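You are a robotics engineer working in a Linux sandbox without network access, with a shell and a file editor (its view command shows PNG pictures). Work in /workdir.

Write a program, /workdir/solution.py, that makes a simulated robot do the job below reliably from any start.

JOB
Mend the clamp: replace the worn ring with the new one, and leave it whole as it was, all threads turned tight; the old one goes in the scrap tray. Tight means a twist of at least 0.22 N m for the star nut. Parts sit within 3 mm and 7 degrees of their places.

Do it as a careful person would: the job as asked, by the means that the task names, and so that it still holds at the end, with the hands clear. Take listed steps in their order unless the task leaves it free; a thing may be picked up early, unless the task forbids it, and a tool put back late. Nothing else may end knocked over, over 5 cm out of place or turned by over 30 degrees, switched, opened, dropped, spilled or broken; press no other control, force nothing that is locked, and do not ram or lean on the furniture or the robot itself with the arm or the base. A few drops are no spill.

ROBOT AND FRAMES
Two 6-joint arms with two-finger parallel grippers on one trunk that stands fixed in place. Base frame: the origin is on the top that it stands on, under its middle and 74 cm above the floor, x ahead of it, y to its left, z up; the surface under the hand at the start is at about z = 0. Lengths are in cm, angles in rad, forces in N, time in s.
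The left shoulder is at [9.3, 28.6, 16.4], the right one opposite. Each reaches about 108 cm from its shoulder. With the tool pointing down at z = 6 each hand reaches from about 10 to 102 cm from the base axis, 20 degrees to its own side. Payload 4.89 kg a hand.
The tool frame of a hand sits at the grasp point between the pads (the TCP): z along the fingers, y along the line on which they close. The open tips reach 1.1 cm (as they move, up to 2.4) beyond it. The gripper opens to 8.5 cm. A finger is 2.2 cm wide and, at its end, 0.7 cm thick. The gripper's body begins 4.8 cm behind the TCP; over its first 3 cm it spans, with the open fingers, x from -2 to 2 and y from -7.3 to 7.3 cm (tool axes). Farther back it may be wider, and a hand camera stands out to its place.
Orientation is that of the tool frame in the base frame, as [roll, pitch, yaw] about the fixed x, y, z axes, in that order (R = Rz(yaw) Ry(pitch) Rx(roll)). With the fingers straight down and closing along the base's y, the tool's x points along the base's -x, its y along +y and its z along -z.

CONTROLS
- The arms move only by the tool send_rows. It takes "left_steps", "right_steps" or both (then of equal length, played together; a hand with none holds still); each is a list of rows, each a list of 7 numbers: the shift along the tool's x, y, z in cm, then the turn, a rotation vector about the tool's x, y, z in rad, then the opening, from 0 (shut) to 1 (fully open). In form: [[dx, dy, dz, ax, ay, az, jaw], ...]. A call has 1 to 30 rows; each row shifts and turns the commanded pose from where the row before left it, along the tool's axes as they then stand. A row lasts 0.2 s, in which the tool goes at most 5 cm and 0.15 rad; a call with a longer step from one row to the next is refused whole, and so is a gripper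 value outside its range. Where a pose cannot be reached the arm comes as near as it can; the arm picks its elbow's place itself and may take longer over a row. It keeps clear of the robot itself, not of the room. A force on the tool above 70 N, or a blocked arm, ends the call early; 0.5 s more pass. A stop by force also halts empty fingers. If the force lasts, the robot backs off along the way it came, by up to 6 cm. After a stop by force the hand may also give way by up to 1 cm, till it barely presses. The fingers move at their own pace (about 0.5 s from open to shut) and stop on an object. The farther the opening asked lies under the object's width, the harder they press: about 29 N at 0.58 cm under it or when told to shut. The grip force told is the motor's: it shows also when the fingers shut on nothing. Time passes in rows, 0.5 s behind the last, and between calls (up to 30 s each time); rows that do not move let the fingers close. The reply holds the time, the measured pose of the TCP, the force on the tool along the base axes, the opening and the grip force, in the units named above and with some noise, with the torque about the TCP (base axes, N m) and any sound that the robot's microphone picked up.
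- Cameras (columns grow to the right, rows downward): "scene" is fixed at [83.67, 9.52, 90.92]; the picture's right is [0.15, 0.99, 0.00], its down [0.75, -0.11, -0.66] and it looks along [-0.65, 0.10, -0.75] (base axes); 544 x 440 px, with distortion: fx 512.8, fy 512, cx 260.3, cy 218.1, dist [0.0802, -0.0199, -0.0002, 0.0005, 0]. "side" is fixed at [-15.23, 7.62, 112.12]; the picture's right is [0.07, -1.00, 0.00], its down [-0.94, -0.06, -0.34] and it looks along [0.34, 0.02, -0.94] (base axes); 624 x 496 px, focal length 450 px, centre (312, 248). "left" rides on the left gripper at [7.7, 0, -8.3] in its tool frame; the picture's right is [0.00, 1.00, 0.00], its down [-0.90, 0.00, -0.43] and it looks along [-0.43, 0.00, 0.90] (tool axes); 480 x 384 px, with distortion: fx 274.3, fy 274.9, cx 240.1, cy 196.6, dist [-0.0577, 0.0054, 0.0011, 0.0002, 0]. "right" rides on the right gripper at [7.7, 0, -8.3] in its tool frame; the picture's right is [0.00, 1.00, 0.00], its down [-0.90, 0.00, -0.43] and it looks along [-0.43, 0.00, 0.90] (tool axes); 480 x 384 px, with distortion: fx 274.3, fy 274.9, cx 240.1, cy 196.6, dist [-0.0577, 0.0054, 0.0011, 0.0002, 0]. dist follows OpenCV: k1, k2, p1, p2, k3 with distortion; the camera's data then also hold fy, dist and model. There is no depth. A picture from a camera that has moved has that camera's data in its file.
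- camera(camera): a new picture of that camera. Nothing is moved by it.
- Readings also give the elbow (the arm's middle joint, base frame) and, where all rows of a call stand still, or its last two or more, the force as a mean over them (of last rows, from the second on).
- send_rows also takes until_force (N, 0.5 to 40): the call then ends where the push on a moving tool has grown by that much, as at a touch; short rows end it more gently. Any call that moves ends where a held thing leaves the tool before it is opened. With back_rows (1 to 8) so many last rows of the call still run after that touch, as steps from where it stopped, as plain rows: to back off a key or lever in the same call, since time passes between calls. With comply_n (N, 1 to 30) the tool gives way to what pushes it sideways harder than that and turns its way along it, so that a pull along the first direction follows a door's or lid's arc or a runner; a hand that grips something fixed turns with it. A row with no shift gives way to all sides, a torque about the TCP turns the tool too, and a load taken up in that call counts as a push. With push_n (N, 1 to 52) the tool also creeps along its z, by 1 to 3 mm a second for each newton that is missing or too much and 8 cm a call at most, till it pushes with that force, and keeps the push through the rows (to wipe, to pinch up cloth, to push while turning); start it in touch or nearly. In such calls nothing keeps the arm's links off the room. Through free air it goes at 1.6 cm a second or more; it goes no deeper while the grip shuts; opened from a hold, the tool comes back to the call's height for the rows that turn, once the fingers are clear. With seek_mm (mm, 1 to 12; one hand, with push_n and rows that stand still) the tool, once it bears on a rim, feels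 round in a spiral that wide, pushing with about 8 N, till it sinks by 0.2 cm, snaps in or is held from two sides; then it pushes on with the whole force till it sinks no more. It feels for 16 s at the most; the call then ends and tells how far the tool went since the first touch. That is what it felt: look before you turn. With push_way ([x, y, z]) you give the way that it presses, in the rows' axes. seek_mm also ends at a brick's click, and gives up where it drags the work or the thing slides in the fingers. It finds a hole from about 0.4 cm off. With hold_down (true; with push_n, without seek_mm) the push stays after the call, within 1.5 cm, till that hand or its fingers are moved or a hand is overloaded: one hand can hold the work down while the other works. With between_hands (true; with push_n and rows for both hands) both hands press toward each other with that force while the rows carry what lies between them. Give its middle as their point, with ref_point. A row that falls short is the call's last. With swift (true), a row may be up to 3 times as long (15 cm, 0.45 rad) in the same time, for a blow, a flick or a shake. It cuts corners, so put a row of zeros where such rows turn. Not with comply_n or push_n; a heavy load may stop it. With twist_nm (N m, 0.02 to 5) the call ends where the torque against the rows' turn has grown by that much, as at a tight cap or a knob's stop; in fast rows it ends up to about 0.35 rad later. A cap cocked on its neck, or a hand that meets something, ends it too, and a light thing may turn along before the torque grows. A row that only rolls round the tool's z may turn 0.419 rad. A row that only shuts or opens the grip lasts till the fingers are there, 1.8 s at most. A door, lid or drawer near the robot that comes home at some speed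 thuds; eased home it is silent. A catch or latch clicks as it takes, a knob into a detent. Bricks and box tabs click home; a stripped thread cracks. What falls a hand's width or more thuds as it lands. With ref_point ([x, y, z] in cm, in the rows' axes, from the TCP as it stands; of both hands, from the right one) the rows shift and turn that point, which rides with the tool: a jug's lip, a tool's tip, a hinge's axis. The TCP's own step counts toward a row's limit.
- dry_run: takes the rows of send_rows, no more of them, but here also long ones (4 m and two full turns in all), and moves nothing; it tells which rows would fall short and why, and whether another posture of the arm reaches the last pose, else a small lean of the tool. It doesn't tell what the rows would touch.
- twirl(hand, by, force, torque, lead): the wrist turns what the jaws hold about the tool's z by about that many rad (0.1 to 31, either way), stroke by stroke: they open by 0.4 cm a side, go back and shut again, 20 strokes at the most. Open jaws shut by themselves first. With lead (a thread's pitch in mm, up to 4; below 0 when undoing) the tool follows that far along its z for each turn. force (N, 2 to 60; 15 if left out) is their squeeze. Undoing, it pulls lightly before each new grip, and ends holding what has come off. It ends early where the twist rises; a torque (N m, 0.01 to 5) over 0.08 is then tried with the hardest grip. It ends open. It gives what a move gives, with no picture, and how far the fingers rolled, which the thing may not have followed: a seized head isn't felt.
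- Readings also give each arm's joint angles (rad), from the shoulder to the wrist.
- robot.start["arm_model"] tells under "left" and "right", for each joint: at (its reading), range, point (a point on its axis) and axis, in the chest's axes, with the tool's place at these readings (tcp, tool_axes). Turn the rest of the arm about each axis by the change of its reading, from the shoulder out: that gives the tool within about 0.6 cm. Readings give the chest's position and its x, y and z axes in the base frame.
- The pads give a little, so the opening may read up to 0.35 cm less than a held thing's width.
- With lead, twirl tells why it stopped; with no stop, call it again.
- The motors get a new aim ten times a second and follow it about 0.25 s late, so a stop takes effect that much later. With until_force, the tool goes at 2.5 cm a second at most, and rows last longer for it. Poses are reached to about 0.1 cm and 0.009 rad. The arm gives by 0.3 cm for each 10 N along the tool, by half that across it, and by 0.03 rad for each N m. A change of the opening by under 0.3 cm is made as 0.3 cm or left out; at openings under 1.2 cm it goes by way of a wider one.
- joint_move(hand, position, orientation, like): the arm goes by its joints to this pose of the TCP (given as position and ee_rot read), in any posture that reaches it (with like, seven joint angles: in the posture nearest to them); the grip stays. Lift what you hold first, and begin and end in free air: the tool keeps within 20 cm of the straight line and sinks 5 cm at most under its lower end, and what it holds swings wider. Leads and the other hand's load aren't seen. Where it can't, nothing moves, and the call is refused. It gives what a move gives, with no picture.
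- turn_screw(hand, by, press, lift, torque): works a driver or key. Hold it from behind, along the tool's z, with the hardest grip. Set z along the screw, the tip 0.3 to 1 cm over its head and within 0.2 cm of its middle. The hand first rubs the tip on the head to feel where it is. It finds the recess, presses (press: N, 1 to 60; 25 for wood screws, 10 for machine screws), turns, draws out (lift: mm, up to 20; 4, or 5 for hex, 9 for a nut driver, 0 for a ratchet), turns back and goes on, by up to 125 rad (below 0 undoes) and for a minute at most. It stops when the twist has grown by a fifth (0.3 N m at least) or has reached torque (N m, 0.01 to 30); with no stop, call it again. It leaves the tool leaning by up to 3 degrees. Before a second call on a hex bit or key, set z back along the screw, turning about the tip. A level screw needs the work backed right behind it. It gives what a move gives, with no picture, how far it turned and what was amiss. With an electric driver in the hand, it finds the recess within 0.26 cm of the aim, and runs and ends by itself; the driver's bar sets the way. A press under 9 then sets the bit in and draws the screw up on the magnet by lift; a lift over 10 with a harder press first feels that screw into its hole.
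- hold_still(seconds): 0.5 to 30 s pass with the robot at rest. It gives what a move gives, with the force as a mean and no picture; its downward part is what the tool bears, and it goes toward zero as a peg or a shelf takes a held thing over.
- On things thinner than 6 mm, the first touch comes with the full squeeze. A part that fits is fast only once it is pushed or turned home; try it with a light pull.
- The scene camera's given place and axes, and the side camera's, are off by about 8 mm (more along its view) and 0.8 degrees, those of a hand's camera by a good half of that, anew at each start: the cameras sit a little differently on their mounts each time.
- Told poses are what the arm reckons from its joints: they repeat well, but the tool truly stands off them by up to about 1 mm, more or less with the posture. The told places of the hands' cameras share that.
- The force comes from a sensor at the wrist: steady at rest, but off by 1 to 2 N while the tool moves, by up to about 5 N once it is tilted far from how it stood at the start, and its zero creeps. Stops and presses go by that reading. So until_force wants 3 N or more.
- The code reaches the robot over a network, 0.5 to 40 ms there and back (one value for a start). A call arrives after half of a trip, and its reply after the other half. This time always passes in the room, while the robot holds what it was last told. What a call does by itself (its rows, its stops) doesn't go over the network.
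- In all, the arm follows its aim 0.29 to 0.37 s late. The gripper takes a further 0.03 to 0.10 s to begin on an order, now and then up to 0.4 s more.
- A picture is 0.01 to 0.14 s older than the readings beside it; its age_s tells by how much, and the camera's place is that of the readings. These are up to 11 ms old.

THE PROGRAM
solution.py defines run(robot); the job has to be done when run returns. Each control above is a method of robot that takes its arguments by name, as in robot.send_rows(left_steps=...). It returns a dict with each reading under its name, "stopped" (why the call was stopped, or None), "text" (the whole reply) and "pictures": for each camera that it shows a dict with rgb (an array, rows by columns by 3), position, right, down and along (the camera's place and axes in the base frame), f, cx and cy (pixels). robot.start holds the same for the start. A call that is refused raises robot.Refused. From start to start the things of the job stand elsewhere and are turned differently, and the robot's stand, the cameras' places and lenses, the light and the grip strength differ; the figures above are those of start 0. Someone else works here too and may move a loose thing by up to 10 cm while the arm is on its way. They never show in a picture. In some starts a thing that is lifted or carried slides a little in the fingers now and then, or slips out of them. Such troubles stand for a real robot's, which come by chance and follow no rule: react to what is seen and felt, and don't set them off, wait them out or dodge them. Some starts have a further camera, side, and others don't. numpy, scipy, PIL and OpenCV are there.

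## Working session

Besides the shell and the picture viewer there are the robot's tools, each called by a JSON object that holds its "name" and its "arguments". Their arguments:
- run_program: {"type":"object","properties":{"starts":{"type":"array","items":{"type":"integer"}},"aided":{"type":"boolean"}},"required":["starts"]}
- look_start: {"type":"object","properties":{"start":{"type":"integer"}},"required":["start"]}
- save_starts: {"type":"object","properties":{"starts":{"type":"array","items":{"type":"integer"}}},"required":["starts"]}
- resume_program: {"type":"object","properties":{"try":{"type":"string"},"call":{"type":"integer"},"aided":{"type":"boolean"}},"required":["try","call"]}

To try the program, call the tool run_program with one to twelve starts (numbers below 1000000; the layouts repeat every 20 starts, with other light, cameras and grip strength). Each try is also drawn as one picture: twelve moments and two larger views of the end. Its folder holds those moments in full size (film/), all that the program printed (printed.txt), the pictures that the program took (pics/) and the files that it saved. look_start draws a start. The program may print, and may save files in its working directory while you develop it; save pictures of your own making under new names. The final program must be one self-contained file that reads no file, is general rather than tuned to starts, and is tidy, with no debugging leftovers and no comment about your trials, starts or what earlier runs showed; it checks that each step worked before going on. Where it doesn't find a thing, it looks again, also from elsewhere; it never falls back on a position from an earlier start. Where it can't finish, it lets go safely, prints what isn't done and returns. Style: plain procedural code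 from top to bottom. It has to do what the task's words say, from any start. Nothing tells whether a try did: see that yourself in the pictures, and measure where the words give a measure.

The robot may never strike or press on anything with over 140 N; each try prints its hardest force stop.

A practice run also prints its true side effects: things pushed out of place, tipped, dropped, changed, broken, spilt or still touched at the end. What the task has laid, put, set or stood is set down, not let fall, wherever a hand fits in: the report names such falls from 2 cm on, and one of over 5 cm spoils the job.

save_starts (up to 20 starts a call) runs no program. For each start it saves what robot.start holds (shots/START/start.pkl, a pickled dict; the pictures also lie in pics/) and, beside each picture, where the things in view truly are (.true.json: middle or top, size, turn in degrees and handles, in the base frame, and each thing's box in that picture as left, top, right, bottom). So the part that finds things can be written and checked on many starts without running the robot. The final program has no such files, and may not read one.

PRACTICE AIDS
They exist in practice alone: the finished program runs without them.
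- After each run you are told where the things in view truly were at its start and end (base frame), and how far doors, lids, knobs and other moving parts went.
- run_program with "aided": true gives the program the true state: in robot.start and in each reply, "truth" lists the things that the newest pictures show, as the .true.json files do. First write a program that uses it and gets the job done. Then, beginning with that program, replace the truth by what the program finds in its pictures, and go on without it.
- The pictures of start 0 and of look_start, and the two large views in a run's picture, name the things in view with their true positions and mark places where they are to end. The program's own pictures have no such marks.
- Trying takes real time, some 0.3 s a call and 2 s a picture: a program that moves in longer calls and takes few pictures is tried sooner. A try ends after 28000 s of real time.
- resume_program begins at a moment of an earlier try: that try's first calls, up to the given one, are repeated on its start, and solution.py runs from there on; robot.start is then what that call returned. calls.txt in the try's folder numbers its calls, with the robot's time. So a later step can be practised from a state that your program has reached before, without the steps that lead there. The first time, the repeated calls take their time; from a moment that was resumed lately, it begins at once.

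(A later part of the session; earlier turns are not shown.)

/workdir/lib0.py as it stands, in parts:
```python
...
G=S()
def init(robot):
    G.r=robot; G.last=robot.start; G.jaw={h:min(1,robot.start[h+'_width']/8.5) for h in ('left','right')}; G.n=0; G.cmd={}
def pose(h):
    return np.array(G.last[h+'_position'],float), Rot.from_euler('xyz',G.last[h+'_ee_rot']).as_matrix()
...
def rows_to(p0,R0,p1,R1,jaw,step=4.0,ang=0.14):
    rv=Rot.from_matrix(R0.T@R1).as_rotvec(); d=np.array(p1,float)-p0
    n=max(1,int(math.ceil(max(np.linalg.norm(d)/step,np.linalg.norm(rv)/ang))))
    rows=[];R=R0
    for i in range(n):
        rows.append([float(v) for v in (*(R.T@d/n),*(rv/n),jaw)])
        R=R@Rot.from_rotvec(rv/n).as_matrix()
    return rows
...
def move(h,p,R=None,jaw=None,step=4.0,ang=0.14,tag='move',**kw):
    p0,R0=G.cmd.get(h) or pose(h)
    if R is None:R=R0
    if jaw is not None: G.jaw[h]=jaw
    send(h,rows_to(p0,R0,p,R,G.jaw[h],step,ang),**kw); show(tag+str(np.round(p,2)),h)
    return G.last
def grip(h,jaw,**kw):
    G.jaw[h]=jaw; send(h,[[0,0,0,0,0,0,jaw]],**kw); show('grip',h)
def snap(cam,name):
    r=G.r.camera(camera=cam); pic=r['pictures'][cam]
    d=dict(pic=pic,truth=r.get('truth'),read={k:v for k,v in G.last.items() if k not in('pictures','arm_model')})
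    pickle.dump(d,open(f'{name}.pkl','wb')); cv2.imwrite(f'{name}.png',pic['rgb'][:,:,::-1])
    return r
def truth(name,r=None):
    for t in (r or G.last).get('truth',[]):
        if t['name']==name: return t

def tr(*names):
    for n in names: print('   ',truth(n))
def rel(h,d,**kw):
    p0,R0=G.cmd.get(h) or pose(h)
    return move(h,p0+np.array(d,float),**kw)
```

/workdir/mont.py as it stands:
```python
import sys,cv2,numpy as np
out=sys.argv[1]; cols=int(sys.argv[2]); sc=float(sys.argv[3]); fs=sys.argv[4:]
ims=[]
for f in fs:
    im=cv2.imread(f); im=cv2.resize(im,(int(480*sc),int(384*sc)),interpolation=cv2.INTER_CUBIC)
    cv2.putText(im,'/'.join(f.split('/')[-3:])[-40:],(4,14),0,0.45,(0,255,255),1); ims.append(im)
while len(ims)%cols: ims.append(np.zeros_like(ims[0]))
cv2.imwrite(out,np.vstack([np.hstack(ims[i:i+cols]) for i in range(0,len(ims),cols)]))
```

View /workdir/v/a.png

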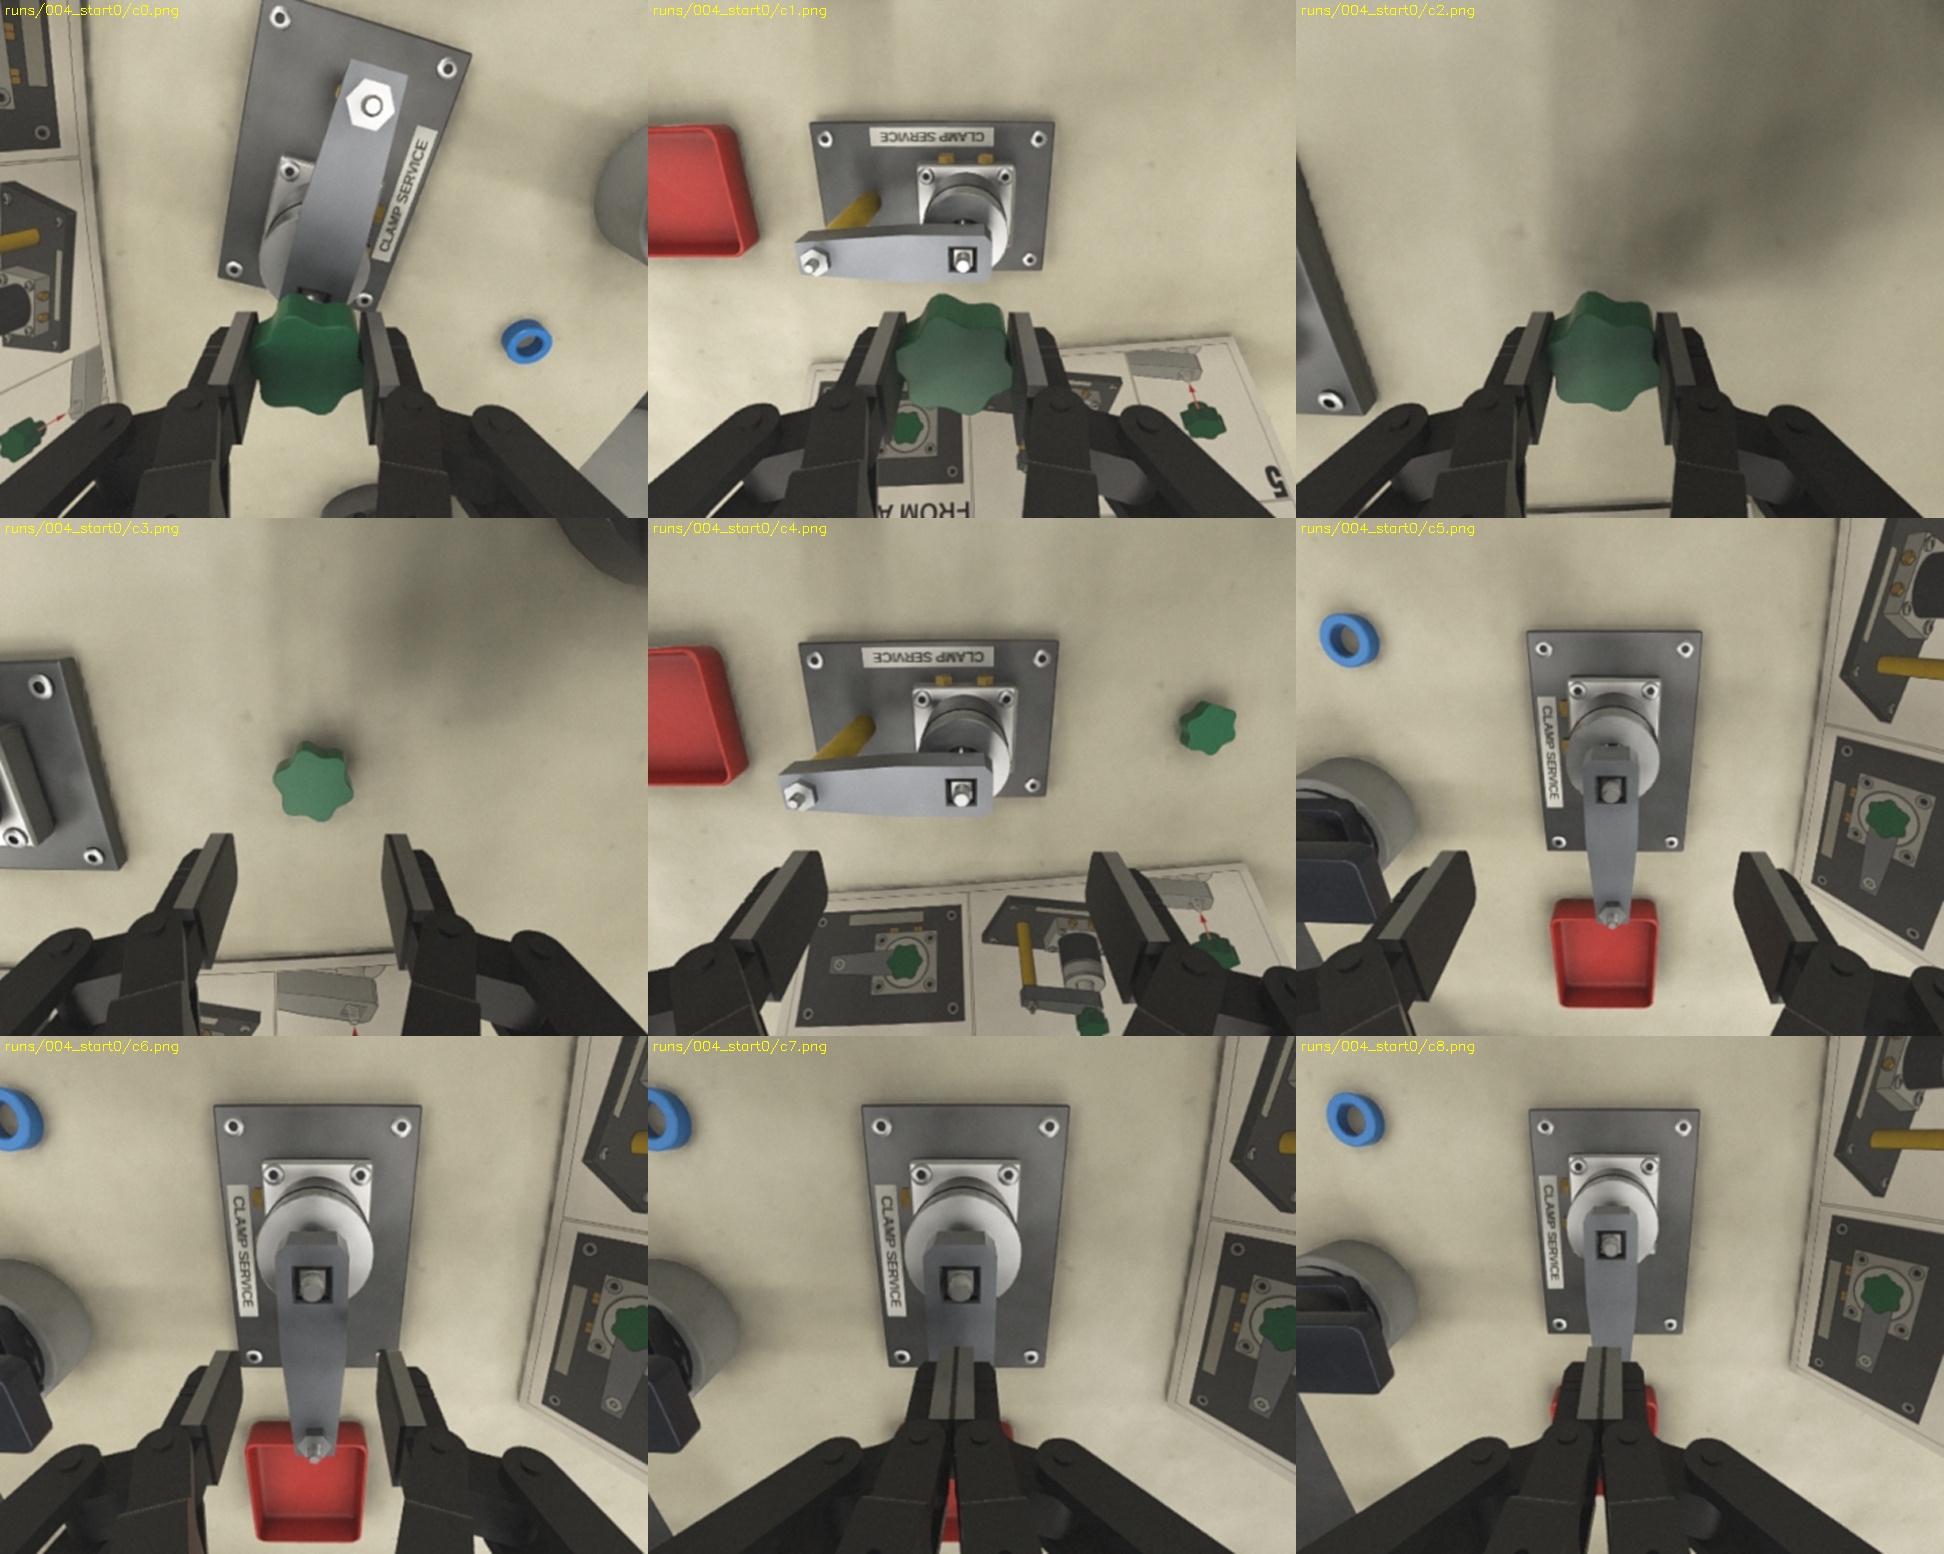

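```bash
cd /workdir; cat > kin.py <<'E'
import pickle,numpy as np
from scipy.spatial.transform import Rotation as Rot
from scipy.optimize import least_squares
np.set_printoptions(precision=2,suppress=True,linewidth=200)
st=pickle.load(open('shots/0/start.pkl','rb')); M=st['arm_model']; chest=np.array(st['chest position'])
def fk(h,q,pts=False):
    m=M[h]; R=np.eye(3); t=np.zeros(3); P=[]
    for a,p,ax,qq in zip(m['at'],m['point'],m['axis'],q):
        p=np.array(p); P.append(R@p+t+chest)
        r=Rot.from_rotvec(np.array(ax)*(qq-a)).as_matrix()
        t=R@(p-r@p)+t; R=R@r
    if pts: return P
    return R@np.array(m['tcp'])+t+chest, R@np.array(m['tool_axes']).T
def down(yaw): return Rot.from_euler('z',yaw).as_matrix()@np.diag([-1.,1,-1])
def ik(h,p,R,q0=None):
    q0=np.array(q0 if q0 is not None else M[h]['at'])
    def f(q):
        a,b=fk(h,q); return np.r_[a-p,30*Rot.from_matrix(b.T@R).as_rotvec(),q[2]]
    s=least_squares(f,q0); return s.x,s.cost
if __name__=='__main__':
    for h,p in [('left',[22.5,26,4.83]),('left',[22.5,26,1.5]),('left',[22.5,8,14]),('left',[22.5,13,8]),('left',[3.7,14,2.4]),('left',[1.3,10,2.4]),('left',[13.3,22.4,2.4]),('left',[13.2,20.2,2.4]),('left',[16.5,-21,3]),('right',[16.5,-21,3]),('right',[26.5,-26,3]),('right',[13.3,22.4,2.4]),('right',[20.1,32.8,2.4])]:
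        q,c=ik(h,np.array(p),down(0)); print(h,p,q,round(c,3),[tuple(np.round(x).astype(int).tolist()) for x in fk(h,q,True)[1:]])
E
python3 kin.py
cat > exp.py <<'E'
def run(robot):
    init(robot); h='left'
    G.last=robot.hold_still(seconds=0.5); G.jaw[h]=0.0
    c=np.array([22.5,8.0,0])
    for tgt,yaw in (([22.5,26,2.5],0),([22.5,26,2.5],-1.57),([22.5,26,2.5],1.57),([3.7,14,2.4],0),([3.7,14,2.4],1.57),([3.7,14,2.4],-1.57),([3.7,14,2.4],3.0)):
        p0,R0=pose(h); up=np.array(tgt)+[0,0,18]
        r=robot.dry_run(left_steps=rows_to(p0,R0,up,down(yaw),1,20,1)+rows_to(up,down(yaw),tgt,down(yaw),1,3,1))
        print(tgt,yaw,{k:v for k,v in r.items() if k not in('truth','pictures')})
    move(h,c+[0,-2.5,16],down(-math.pi/2),jaw=0.55)
    move(h,c+[0,-2.5,12.7],down(-math.pi/2),step=1,until_force=5); snap(h,'c6')
    grip(h,0); snap(h,'c7')
    for i in range(3):
        rel(h,[0,0,0.7],step=0.25); tr('clamp arm')
    rel(h,[0,0,3],step=1);  r=snap(h,'c8'); print(truth('clamp arm',r))
    move(h,[35,-3,18],down(-math.pi/2)); move(h,[35,-3,5],down(-math.pi/2))
    move(h,[35,-3,1.5],down(-math.pi/2),step=0.3,until_force=4); tr('clamp arm'); print(G.last['text'].split('chest axes')[1])
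    grip(h,0.6); tr('clamp arm')
    rel(h,[0,0,5]); r=snap(h,'c9'); print(truth('clamp arm',r))
    rel(h,[0,0,10])
    move(h,c+[0,0,16],down(-math.pi/2),jaw=1); snap(h,'d0')
    move(h,c+[0,0,16],down(0),jaw=1); snap(h,'d1')
    move(h,c+[5,0,16],down(0,-0.6),jaw=1); snap(h,'d2')
    move(h,c+[0,0,16],down(0),jaw=1)
E
cat lib0.py exp.py > solution.py; tail -3 runs/004_start0/calls.txt
```

```text
left [22.5, 26, 4.83] [ 0.15 -0.57  0.    2.77  2.2   1.57  0.15] 0.0 [(4, 28, 16), (4, 28, 16), (-17, 45, 52), (14, 40, 29), (13, 27, 29), (23, 26, 19)]
left [22.5, 26, 1.5] [ 0.15 -0.41 -0.    2.84  2.43  1.57  0.15] 0.0 [(4, 28, 16), (4, 28, 16), (-11, 44, 55), (14, 40, 26), (13, 27, 26), (23, 26, 16)]
left [22.5, 8, 14] [ 0.76 -0.2  -0.    2.3   2.1   1.57  0.76] 0.0 [(-3, 32, 16), (-3, 32, 16), (-1, 47, 58), (24, 24, 38), (15, 15, 38), (23, 8, 28)]
left [22.5, 13, 8] [ 0.64 -0.21  0.    2.5   2.29  1.57  0.64] 0.0 [(-2, 31, 16), (-2, 31, 16), (-2, 47, 58), (22, 29, 32), (14, 19, 32), (23, 13, 22)]
left [3.7, 14, 2.4] [ 1.16 -0.21  0.    2.71  2.5   1.57  1.16] 0.0 [(-7, 36, 16), (-7, 36, 16), (2, 50, 58), (11, 28, 27), (0, 23, 27), (4, 14, 17)]
left [1.3, 10, 2.4] [ 1.29 -0.07  0.    2.6   2.53  1.57  1.29] 0.0 [(-7, 38, 16), (-7, 38, 16), (5, 45, 59), (11, 23, 27), (-1, 20, 27), (1, 10, 17)]
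left [13.3, 22.4, 2.4] [ 0.52 -0.62  0.    2.86  2.24  1.57  0.52] 0.0 [(-1, 30, 16), (-1, 30, 16), (-16, 54, 51), (11, 38, 27), (5, 27, 27), (13, 22, 17)]
left [13.2, 20.2, 2.4] [ 0.63 -0.46  0.    2.82  2.36  1.57  0.63] 0.0 [(-2, 31, 16), (-2, 31, 16), (-10, 53, 54), (13, 36, 27), (5, 26, 27), (13, 20, 17)]
left [16.5, -21, 3] [-1.52 -1.86  0.    0.92 -0.94  1.57 -1.52] 0.0 [(20, 41, 16), (20, 41, 16), (5, 1, 4), (3, -30, 27), (16, -31, 27), (17, -21, 17)]
right [16.5, -21, 3] [ 0.5  -0.46  0.    2.8   2.34  1.57  0.5 ] 0.0 [(-1, -30, 16), (-1, -30, 16), (-11, -50, 54), (14, -37, 27), (8, -26, 27), (17, -21, 17)]
right [26.5, -26, 3] [ 0.12 -0.32 -0.    2.75  2.42  1.57  0.12] 0.0 [(4, -28, 16), (4, -28, 16), (-8, -43, 57), (18, -40, 27), (17, -27, 27), (27, -26, 17)]
right [13.3, 22.4, 2.4] [ 1.25  0.58 -0.    1.69  2.27  1.57  1.25] 0.0 [(-7, -38, 16), (-7, -38, 16), (13, -20, 52), (22, 9, 27), (10, 13, 27), (13, 22, 17)]
right [20.1, 32.8, 2.4] [1.21 0.81 0.   1.27 2.08 1.57 1.21] 0.0 [(-7, -37, 16), (-7, -37, 16), (16, -13, 46), (28, 19, 27), (17, 23, 27), (20, 33, 17)]
67 273.8 s send_rows
68 275.1 s send_rows
69 275.1 s camera
```

{"name": "resume_program", "arguments": {"try": "runs/004_start0", "call": 68, "aided": true}}

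```text
start 0: the program ran to its end; ended at 302 s after 32 calls; force stops 0; side effects: none; picture: runs/005_start0/film.png
truly, at the start (base frame, cm): new ring middle [3.7, 14.0, 0.7], turned -11.0 degrees; clamp arm middle [22.5, 4.4, 11.9], turned -90.0 degrees; chip guard middle [22.5, 8.0, 8.0], turned -90.0 degrees; star nut middle [22.5, 8.0, 13.4], turned -90.0 degrees; swing scrap top [21.5, -16.0, 0.4], turned -90.0 degrees; leaflet middle [47.1, 13.9, 13.3], turned -85.0 degrees; leaflet middle [85.1, 7.0, 13.3], turned 90.0 degrees
truly, at the end (base frame, cm): new ring middle [3.7, 14.0, 0.7], turned -11.0 degrees; clamp arm middle [35.0, -4.1, 1.5], turned -90.0 degrees; chip guard middle [22.5, 8.0, 8.0], turned -90.0 degrees; star nut middle [22.3, 26.2, 1.2], turned -107.0 degrees; worn ring middle [22.5, 8.0, 7.7], turned -90.0 degrees; swing scrap top [21.5, -16.0, 0.4], turned -90.0 degrees; leaflet middle [47.1, 13.9, 13.3], turned -85.0 degrees; scrap tray middle [21.5, -16.0, 1.5], turned -90.0 degrees; leaflet middle [85.1, 7.0, 13.3], turned 90.0 degrees
None [] {}
{'name': 'clamp arm', 'centre': [22.5, 4.5, 16.9], 'size': [10.1, 2.6, 3.0], 'yaw': -90.0, 'tilt': 1, 'foot_top_z': [15.4, 18.5]}
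move[35 -3 18] t 286.9 p [34.99, -3.05, 17.97] r [-3.14, 0.0, 1.569] F [-0.2, -0.1, -2.6] T [0.03, -0.01, 0.0] w 2.6 g 28.8 stop None [] {}
move[35 -3  5] t 288.3 p [34.95, -3.06, 5.01] r [-3.14, 0.0, 1.569] F [0.1, 0.4, -3.4] T [-0.01, 0.02, 0.01] w 2.6 g 28.7 stop None [] {}
move[35.  -3.   1.5] t 291.1 p [34.96, -3.02, 2.36] r [-3.14, 0.005, 1.569] F [-0.2, 0.4, -2.8] T [-0.01, 0.01, 0.02] w 2.6 g 28.7 stop stopped in row 11 (left hand): the force on the tool changed by as much as was asked; the commanded pose now lies on the row's line, as far along as the tool got [] {'stopped in row 11 (left hand)': "the force on the tool changed by as much as was asked; the commanded pose now lies on the row's line, as far along as the tool got"}
    {'name': 'clamp arm', 'centre': [35.0, -4.1, 1.5], 'size': [10.1, 2.6, 3.0], 'yaw': -90.0, 'tilt': 0, 'foot_top_z': [0.0, 3.1]}
: [[1.0, 0.0, 0.0], [0.0, 1.0, 0.0], [0.0, 0.0, 1.0]]
stopped in row 11 (left hand): the force on the tool changed by as much as was asked; the commanded pose now lies on the row's line, as far along as the tool got
grip t 292.1 p [34.96, -3.02, 2.36] r [-3.14, 0.005, 1.569] F [0.3, 0.5, -0.5] T [-0.06, 0.06, 0.0] w 5.16 g 0.1 stop None [] {}
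    {'name': 'clamp arm', 'centre': [35.0, -4.1, 1.5], 'size': [10.1, 2.6, 3.0], 'yaw': -90.0, 'tilt': 0, 'foot_top_z': [0.0, 3.0]}
move[34.96 -3.02  7.36] t 293.1 p [34.99, -3.07, 7.4] r [-3.141, 0.005, 1.569] F [0.4, 0.2, -1.0] T [-0.02, 0.07, -0.02] w 5.16 g 0.0 stop None [] {}
{'name': 'clamp arm', 'centre': [35.0, -4.1, 1.5], 'size': [10.1, 2.6, 3.0], 'yaw': -90.0, 'tilt': 0, 'foot_top_z': [0.0, 3.0]}
move[34.96 -3.02 17.36] t 294.3 p [34.94, -3.11, 17.38] r [-3.141, 0.005, 1.569] F [0.4, 0.1, -0.6] T [0.0, 0.06, -0.01] w 5.16 g 0.2 stop None [] {}
move[22.5  8.  16. ] t 296.0 p [22.5, 7.9, 16.05] r [3.138, 0.0, 1.569] F [0.5, -0.2, -0.1] T [0.04, 0.08, 0.01] w 8.52 g 0.1 stop None [] {}
move[22.5  8.  16. ] t 299.0 p [22.51, 7.89, 16.0] r [3.136, 0.002, -3.14] F [0.2, -0.2, -0.1] T [0.04, 0.06, 0.01] w 8.52 g 0.0 stop None [] {}
move[27.5  8.  16. ] t 300.6 p [27.45, 7.9, 16.05] r [3.138, 0.6, -3.138] F [-1.3, -0.6, -0.2] T [0.1, -0.12, 0.05] w 8.52 g 0.0 stop None [] {}
move[22.5  8.  16. ] t 302.3 p [22.48, 7.87, 15.97] r [3.14, 0.005, 3.142] F [0.2, 0.1, 0.0] T [0.01, 0.05, 0.01] w 8.52 g 0.1 stop None [] {}
```

```bash
cd /workdir; d=$(ls -d runs/* | tail -1); echo $d; head -19 $d/printed.txt | cut -c1-700; python3 mont.py v/a.png 3 1.35 $d/[cd][0-9].png
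```

```text
runs/005_start0
[22.5, 26, 2.5] 0 {'stopped': None, 'text': "left hand would fall short: row 8 (row 8: the arm would meet the robot's body; short by 2.4 cm and 0.0 rad; no clear posture reaches the last pose from here; it does with the tool turned by [0.0, 0.262, 0.0] rad about the base axes)", 'left hand would fall short': "row 8 (row 8: the arm would meet the robot's body; short by 2.4 cm and 0.0 rad; no clear posture reaches the last pose from here; it does with the tool turned by [0.0, 0.262, 0.0] rad about the base axes)"}
[22.5, 26, 2.5] -1.57 {'stopped': None, 'text': "left hand would fall short: row 8 (row 8: the arm would meet the robot's body; short by 2.4 cm and 0.0 rad; no clear posture reaches the last pose from here; it does with the tool turned by [0.0, 0.262, 0.0] rad about the base axes)", 'left hand would fall short': "row 8 (row 8: the arm would meet the robot's body; short by 2.4 cm and 0.0 rad; no clear posture reaches the last pose from here; it does with the tool turned by [0.0, 0.262, 0.0] rad about the base axes)"}
[22.5, 26, 2.5] 1.57 {'stopped': None, 'text': 'left hand would fall short: row 3, 4, 5, 6, 7, 8, 9, 10 (row 3: joint 6 at its end (1 is at the shoulder); short by 2.6 cm and 0.384 rad; no clear posture reaches the last pose from here; it does with the tool turned by [0.0, -0.262, 0.0] rad about the base axes)', 'left hand would fall short': 'row 3, 4, 5, 6, 7, 8, 9, 10 (row 3: joint 6 at its end (1 is at the shoulder); short by 2.6 cm and 0.384 rad; no clear posture reaches the last pose from here; it does with the tool turned by [0.0, -0.262, 0.0] rad about the base axes)'}
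[3.7, 14, 2.4] 0 {'stopped': None, 'text': 'every row is in reach', 'every row is in reach': ''}
[3.7, 14, 2.4] 1.57 {'stopped': None, 'text': 'left hand would fall short: row 4, 5, 6, 7, 8, 9, 10 (row 4: joint 6 at its end (1 is at the shoulder); short by 3.7 cm and 0.576 rad; another posture of the arm reaches the last pose)', 'left hand would fall short': 'row 4, 5, 6, 7, 8, 9, 10 (row 4: joint 6 at its end (1 is at the shoulder); short by 3.7 cm and 0.576 rad; another posture of the arm reaches the last pose)'}
[3.7, 14, 2.4] -1.57 {'stopped': None, 'text': 'every row is in reach', 'every row is in reach': ''}
[3.7, 14, 2.4] 3.0 {'stopped': None, 'text': 'every row is in reach', 'every row is in reach': ''}
move[22.5  5.5 16. ] t 277.1 p [22.48, 5.51, 16.04] r [-3.138, 0.0, 1.569] F [0.5, 0.2, 0.2] T [-0.03, 0.08, 0.01] w 4.64 g 0.1 stop None [] {}
move[22.5  5.5 12.7] t 279.1 p [22.49, 5.48, 12.71] r [-3.14, 0.0, 1.569] F [0.1, 0.4, -0.6] T [-0.05, 0.01, 0.02] w 4.64 g 0.1 stop None [] {}
grip t 280.3 p [22.5, 5.48, 12.71] r [-3.14, 0.0, 1.569] F [0.6, 0.6, -1.0] T [0.06, 0.03, 0.0] w 2.6 g 28.7 stop None [] {}
move[22.5  5.5 13.4] t 281.6 p [22.47, 5.51, 13.35] r [-3.14, -0.001, 1.569] F [0.2, 0.1, -2.5] T [0.0, 0.05, 0.0] w 2.6 g 28.6 stop None [] {}
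    {'name': 'clamp arm', 'centre': [22.5, 4.5, 12.5], 'size': [10.1, 2.6, 3.0], 'yaw': -90.0, 'tilt': 1, 'foot_top_z': [10.9, 14.1]}
move[22.5  5.5 14.1] t 282.8 p [22.51, 5.51, 14.12] r [-3.14, 0.0, 1.569] F [0.4, 0.9, -3.6] T [-0.08, 0.06, 0.0] w 2.6 g 28.6 stop None [] {}
    {'name': 'clamp arm', 'centre': [22.5, 4.5, 13.3], 'size': [10.1, 2.6, 3.0], 'yaw': -90.0, 'tilt': 1, 'foot_top_z': [11.7, 14.9]}
move[22.5  5.5 14.8] t 284.0 p [22.51, 5.51, 14.74] r [-3.14, 0.0, 1.569] F [-0.7, -0.6, -3.7] T [0.14, -0.1, 0.0] w 2.6 g 28.1 stop None [] {}
    {'name': 'clamp arm', 'centre': [22.6, 4.5, 13.9], 'size': [10.1, 2.6, 3.0], 'yaw': -90.0, 'tilt': 1, 'foot_top_z': [12.3, 15.5]}
move[22.5  5.5 17.8] t 285.4 p [22.51, 5.53, 17.79] r [-3.14, 0.0, 1.569] F [0.4, 0.0, -3.6] T [0.04, 0.07, -0.02] w 2.6 g 28.6 stop None [] {}
{'name': 'clamp arm', 'centre': [22.5, 4.5, 16.9], 'size': [10.1, 2.6, 3.0], 'yaw': -90.0, 'tilt': 1, 'foot_top_z': [15.4, 18.5]}
move[35 -3 18] t 286.9 p [34.99, -3.05, 17.97] r [-3.14, 0.0, 1.569] F [-0.2, -0.1, -2.6] T [0.03, -0.01, 0.0] w 2.6 g 28.8 stop None [] {}
```

View /workdir/v/a.png

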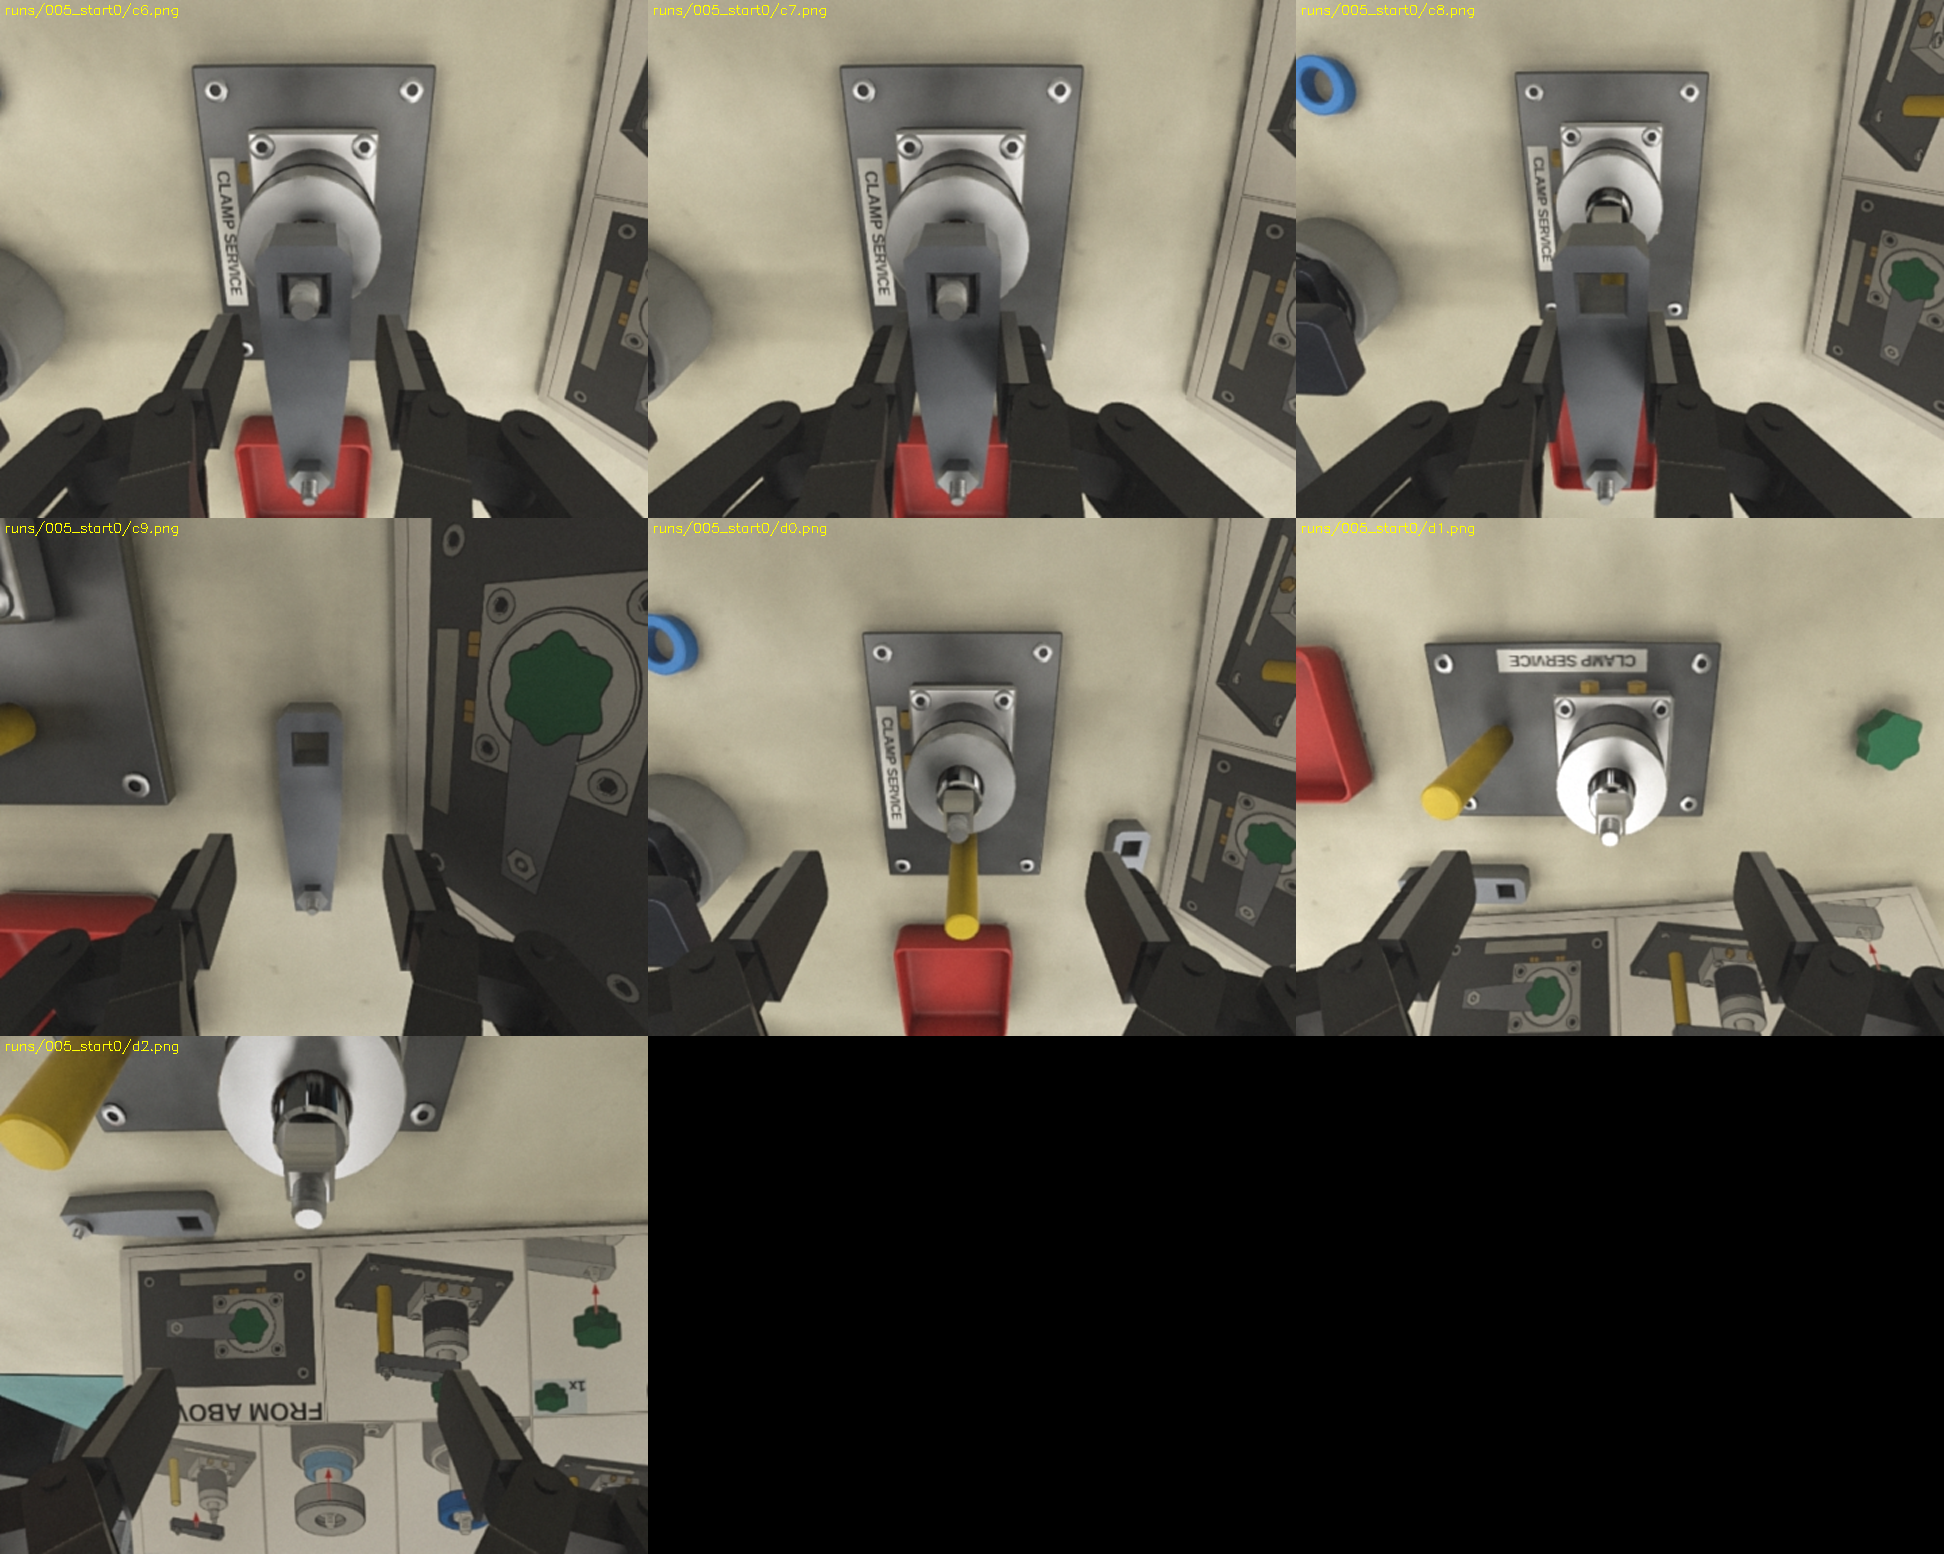

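```bash
cd /workdir; cat > exp.py <<'E'
def run(robot):
    init(robot); h='left'
    G.last=robot.hold_still(seconds=0.5); G.jaw[h]=0.85
    c=np.array([22.5,8.0,0]); Y=-math.pi/2
    move(h,c+[0,0,16],down(Y))
    move(h,c+[0,0,9.2],down(Y),step=1,until_force=5); snap(h,'e0')
    grip(h,0); snap(h,'e1')
    for i in range(6):
        rel(h,[0,0,0.3],step=0.15); tr('chip guard')
    rel(h,[0,0,5],step=1); r=snap(h,'e2'); tr('chip guard')
    rel(h,[0,0,3],step=1)
    move(h,[12,-3,19],down(Y)); snap(h,'e3')
    move(h,[30,19,19],down(0.7)); move(h,[30,19,5],down(0.7))
    move(h,[30,19,1.5],down(0.7),step=0.3,until_force=4); tr('chip guard')
    grip(h,0.85); 
    rel(h,[0,0,5]); r=snap(h,'e4'); print(truth('chip guard',r))
    rel(h,[0,0,10])
    move(h,c+[0,0,17],down(Y),jaw=0.7); r=snap(h,'e5'); print(truth('worn ring',r))
    move(h,c+[0,0,9.4],down(Y),step=1,until_force=5); snap(h,'e6')
    grip(h,3.2/8.5); snap(h,'e7')
    for i in range(4):
        rel(h,[0,0,0.3],step=0.15); tr('worn ring')
    rel(h,[0,0,6],step=1); r=snap(h,'e8'); tr('worn ring')
E
cat lib0.py exp.py > solution.py; tail -1 runs/005_start0/calls.txt
```

```text
100 302.3 s send_rows
```

{"name": "resume_program", "arguments": {"try": "runs/005_start0", "call": 100, "aided": true}}

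```text
start 0: the program ran to its end; ended at 351 s after 36 calls; force stops 0; side effects: swing worn is still touched; picture: runs/006_start0/film.png
truly, at the start (base frame, cm): new ring middle [3.7, 14.0, 0.7], turned -11.0 degrees; clamp arm middle [22.5, 4.4, 11.9], turned -90.0 degrees; chip guard middle [22.5, 8.0, 8.0], turned -90.0 degrees; star nut middle [22.5, 8.0, 13.4], turned -90.0 degrees; swing scrap top [21.5, -16.0, 0.4], turned -90.0 degrees; leaflet middle [47.1, 13.9, 13.3], turned -85.0 degrees; leaflet middle [85.1, 7.0, 13.3], turned 90.0 degrees
truly, at the end (base frame, cm): new ring middle [3.7, 14.0, 0.7], turned -11.0 degrees; clamp arm middle [35.0, -4.1, 1.5], turned -90.0 degrees; chip guard middle [30.0, 18.9, 1.0], turned 40.0 degrees; star nut middle [22.3, 26.2, 1.2], turned -107.0 degrees; worn ring middle [22.4, 8.0, 14.6], turned -90.0 degrees; swing scrap top [21.5, -16.0, 0.4], turned -90.0 degrees; leaflet middle [47.1, 13.9, 13.3], turned -85.0 degrees; scrap tray middle [21.5, -16.0, 1.5], turned -90.0 degrees; leaflet middle [85.1, 7.0, 13.3], turned 90.0 degrees
top_z': [0.0, 1.9]}
grip t 332.9 p [29.97, 18.97, 2.22] r [3.135, -0.002, -2.445] F [0.1, -0.3, -0.7] T [0.05, 0.03, 0.01] w 7.24 g 0.1 stop None [] {}
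move[29.97 18.97  7.23] t 333.9 p [29.9, 19.05, 7.23] r [3.136, 0.0, -2.445] F [-0.2, 0.2, -1.2] T [-0.03, -0.02, -0.01] w 7.24 g 0.1 stop None [] {}
{'name': 'chip guard', 'centre': [30.0, 18.9, 1.0], 'size': [5.2, 5.2, 1.9], 'yaw': 40.0, 'tilt': 0, 'foot_top_z': [0.0, 1.9]}
move[29.97 18.97 17.23] t 335.2 p [29.89, 19.03, 17.19] r [3.136, 0.0, -2.445] F [-0.2, -0.3, -0.2] T [0.06, 0.0, 0.0] w 7.24 g 0.1 stop None [] {}
move[22.5  8.  17. ] t 339.2 p [22.4, 8.05, 17.04] r [3.135, -0.002, 1.576] F [0.9, 0.3, -0.4] T [-0.03, 0.15, 0.01] w 5.96 g 0.0 stop None [] {}
{'name': 'worn ring', 'centre': [22.5, 8.0, 7.7], 'size': [3.6, 3.6, 1.4], 'yaw': -90.0, 'tilt': 0, 'foot_top_z': [7.0, 8.4]}
move[22.5  8.   9.4] t 342.9 p [22.45, 8.03, 9.38] r [3.136, -0.002, 1.578] F [0.0, 1.0, 0.4] T [-0.14, 0.0, 0.01] w 5.96 g 0.0 stop None [] {}
grip t 344.1 p [22.46, 8.02, 9.67] r [-3.142, 0.002, 1.578] F [-1.7, -1.0, 8.0] T [0.05, 0.2, -0.01] w 3.6 g 15.0 stop None [] {}
move[22.5  8.   9.7] t 345.4 p [22.46, 8.01, 9.68] r [3.14, 0.002, 1.578] F [0.6, 0.0, 0.0] T [0.01, 0.09, -0.02] w 3.6 g 15.0 stop None [] {}
    {'name': 'worn ring', 'centre': [22.5, 8.0, 7.7], 'size': [3.6, 3.6, 1.4], 'yaw': -90.0, 'tilt': 0, 'foot_top_z': [7.0, 8.4]}
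move[22.5  8.  10. ] t 346.6 p [22.45, 8.01, 10.0] r [3.14, 0.002, 1.578] F [0.1, 0.4, -0.4] T [-0.05, 0.03, 0.0] w 3.6 g 15.1 stop None [] {}
    {'name': 'worn ring', 'centre': [22.5, 8.0, 8.0], 'size': [3.6, 3.6, 1.4], 'yaw': -90.0, 'tilt': 0, 'foot_top_z': [7.3, 8.7]}
move[22.5  8.  10.3] t 347.8 p [22.46, 8.02, 10.31] r [3.14, 0.002, 1.578] F [0.0, 0.6, -0.5] T [-0.08, 0.01, 0.0] w 3.6 g 14.4 stop None [] {}
    {'name': 'worn ring', 'centre': [22.5, 8.0, 8.3], 'size': [3.6, 3.6, 1.4], 'yaw': -90.0, 'tilt': 0, 'foot_top_z': [7.6, 9.0]}
move[22.5  8.  10.6] t 349.1 p [22.44, 8.0, 10.63] r [3.14, 0.002, 1.578] F [-1.0, 0.0, -0.1] T [0.01, -0.14, -0.01] w 3.6 g 15.0 stop None [] {}
    {'name': 'worn ring', 'centre': [22.5, 8.0, 8.7], 'size': [3.6, 3.6, 1.4], 'yaw': -90.0, 'tilt': 0, 'foot_top_z': [7.9, 9.4]}
move[22.5  8.  16.6] t 351.1 p [22.37, 8.05, 16.58] r [-3.142, 0.0, 1.578] F [-0.5, 0.5, -0.8] T [-0.06, -0.07, -0.02] w 3.6 g 14.4 stop None [] {}
    {'name': 'worn ring', 'centre': [22.4, 8.0, 14.6], 'size': [3.6, 3.6, 1.4], 'yaw': -90.0, 'tilt': 0, 'foot_top_z': [13.9, 15.3]}
```

```bash
cd /workdir; d=$(ls -d runs/* | tail -1); echo $d; head -30 $d/printed.txt | cut -c1-330; python3 mont.py v/a.png 3 1.35 $d/e[0-9].png
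```

```text
runs/006_start0
move[22.5  8.  16. ] t 306.3 p [22.47, 8.03, 16.0] r [-3.141, -0.003, 1.573] F [0.9, -0.1, -0.1] T [0.02, 0.14, -0.01] w 7.24 g 0.0 stop None [] {}
move[22.5  8.   9.2] t 309.7 p [22.47, 8.02, 9.22] r [-3.14, -0.003, 1.574] F [-0.6, 0.8, 0.1] T [-0.11, -0.06, 0.01] w 7.24 g 0.1 stop None [] {}
grip t 311.6 p [22.46, 8.01, 9.24] r [3.141, -0.003, 1.574] F [-0.5, 0.8, 0.0] T [-0.11, -0.06, 0.01] w 5.24 g 28.7 stop None [] {}
move[22.5  8.   9.5] t 312.8 p [22.51, 7.94, 9.58] r [3.14, 0.0, 1.574] F [-0.3, 0.7, 0.4] T [-0.09, -0.04, 0.01] w 5.24 g 28.8 stop None [] {'heard': 'pop'}
    {'name': 'chip guard', 'centre': [22.5, 8.0, 8.3], 'size': [5.2, 5.2, 1.9], 'yaw': -90.0, 'tilt': 0, 'foot_top_z': [7.4, 9.3]}
move[22.5  8.   9.8] t 314.0 p [22.48, 8.01, 9.79] r [3.142, -0.003, 1.574] F [-0.2, 0.6, -1.0] T [-0.08, -0.01, 0.0] w 5.24 g 28.8 stop None [] {}
    {'name': 'chip guard', 'centre': [22.5, 8.0, 8.5], 'size': [5.2, 5.2, 1.9], 'yaw': -90.0, 'tilt': 0, 'foot_top_z': [7.6, 9.5]}
move[22.5  8.  10.1] t 315.2 p [22.48, 8.02, 10.12] r [3.142, -0.003, 1.574] F [0.5, 0.2, -1.6] T [-0.02, 0.08, -0.02] w 5.24 g 28.9 stop None [] {}
    {'name': 'chip guard', 'centre': [22.5, 8.0, 8.8], 'size': [5.2, 5.2, 1.9], 'yaw': -90.0, 'tilt': 0, 'foot_top_z': [7.9, 9.8]}
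move[22.5  8.  10.4] t 316.4 p [22.48, 7.99, 10.46] r [3.142, -0.002, 1.574] F [0.1, -0.1, -1.1] T [0.02, 0.02, -0.01] w 5.24 g 28.5 stop None [] {}
    {'name': 'chip guard', 'centre': [22.5, 8.0, 9.2], 'size': [5.2, 5.2, 1.9], 'yaw': -90.0, 'tilt': 0, 'foot_top_z': [8.2, 10.1]}
move[22.5  8.  10.7] t 317.7 p [22.46, 8.02, 10.77] r [-3.14, -0.003, 1.574] F [-0.6, 0.8, -1.6] T [-0.11, -0.07, -0.02] w 5.24 g 28.5 stop None [] {}
    {'name': 'chip guard', 'centre': [22.5, 8.0, 9.5], 'size': [5.2, 5.2, 1.9], 'yaw': -90.0, 'tilt': 0, 'foot_top_z': [8.5, 10.4]}
move[22.5  8.  11. ] t 318.9 p [22.47, 8.02, 11.04] r [-3.14, -0.003, 1.574] F [-0.4, 0.2, -0.2] T [-0.02, -0.05, 0.0] w 5.24 g 28.7 stop None [] {}
    {'name': 'chip guard', 'centre': [22.5, 8.0, 9.8], 'size': [5.2, 5.2, 1.9], 'yaw': -90.0, 'tilt': 0, 'foot_top_z': [8.8, 10.7]}
move[22.5  8.  16. ] t 320.5 p [22.48, 8.01, 16.03] r [3.142, -0.002, 1.574] F [0.5, 0.4, -0.7] T [-0.04, 0.09, -0.01] w 5.24 g 29.0 stop None [] {}
    {'name': 'chip guard', 'centre': [22.5, 8.0, 14.8], 'size': [5.2, 5.2, 1.9], 'yaw': -90.0, 'tilt': 0, 'foot_top_z': [13.8, 15.7]}
move[22.5  8.  19. ] t 321.9 p [22.51, 8.01, 19.04] r [3.142, -0.002, 1.574] F [0.7, 0.8, -1.4] T [-0.11, 0.1, -0.01] w 5.24 g 29.0 stop None [] {}
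move[12 -3 19] t 323.5 p [11.97, -3.04, 19.01] r [-3.14, -0.003, 1.574] F [-0.1, -0.2, -0.6] T [0.04, 0.01, -0.01] w 5.24 g 28.6 stop None [] {}
move[30 19 19] t 327.6 p [30.03, 18.94, 19.03] r [3.135, -0.002, -2.443] F [-0.3, 0.4, -0.8] T [-0.05, -0.04, 0.0] w 5.24 g 28.9 stop None [] {}
move[30 19  5] t 329.0 p [29.9, 19.0, 5.04] r [3.135, 0.0, -2.445] F [0.1, 0.0, -0.7] T [-0.02, 0.03, 0.02] w 5.24 g 28.3 stop None [] {}
move[30.  19.   1.5] t 331.9 p [29.97, 18.97, 2.23] r [3.135, -0.002, -2.445] F [0.0, -0.1, 0.0] T [-0.01, -0.05, 0.0] w 5.24 g 29.0 stop stopped in row 12 (left hand): the force on the tool changed by as much as was asked; the commanded pose now lies on the row's line, as far along as the tool got [] {'stopped in row 12 (left h
    {'name': 'chip guard', 'centre': [30.0, 18.9, 1.0], 'size': [5.2, 5.2, 1.9], 'yaw': 40.0, 'tilt': 0, 'foot_top_z': [0.0, 1.9]}
grip t 332.9 p [29.97, 18.97, 2.22] r [3.135, -0.002, -2.445] F [0.1, -0.3, -0.7] T [0.05, 0.03, 0.01] w 7.24 g 0.1 stop None [] {}
move[29.97 18.97  7.23] t 333.9 p [29.9, 19.05, 7.23] r [3.136, 0.0, -2.445] F [-0.2, 0.2, -1.2] T [-0.03, -0.02, -0.01] w 7.24 g 0.1 stop None [] {}
{'name': 'chip guard', 'centre': [30.0, 18.9, 1.0], 'size': [5.2, 5.2, 1.9], 'yaw': 40.0, 'tilt': 0, 'foot_top_z': [0.0, 1.9]}
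move[29.97 18.97 17.23] t 335.2 p [29.89, 19.03, 17.19] r [3.136, 0.0, -2.445] F [-0.2, -0.3, -0.2] T [0.06, 0.0, 0.0] w 7.24 g 0.1 stop None [] {}
move[22.5  8.  17. ] t 339.2 p [22.4, 8.05, 17.04] r [3.135, -0.002, 1.576] F [0.9, 0.3, -0.4] T [-0.03, 0.15, 0.01] w 5.96 g 0.0 stop None [] {}
{'name': 'worn ring', 'centre': [22.5, 8.0, 7.7], 'size': [3.6, 3.6, 1.4], 'yaw': -90.0, 'tilt': 0, 'foot_top_z': [7.0, 8.4]}
move[22.5  8.   9.4] t 342.9 p [22.45, 8.03, 9.38] r [3.136, -0.002, 1.578] F [0.0, 1.0, 0.4] T [-0.14, 0.0, 0.01] w 5.96 g 0.0 stop None [] {}
```

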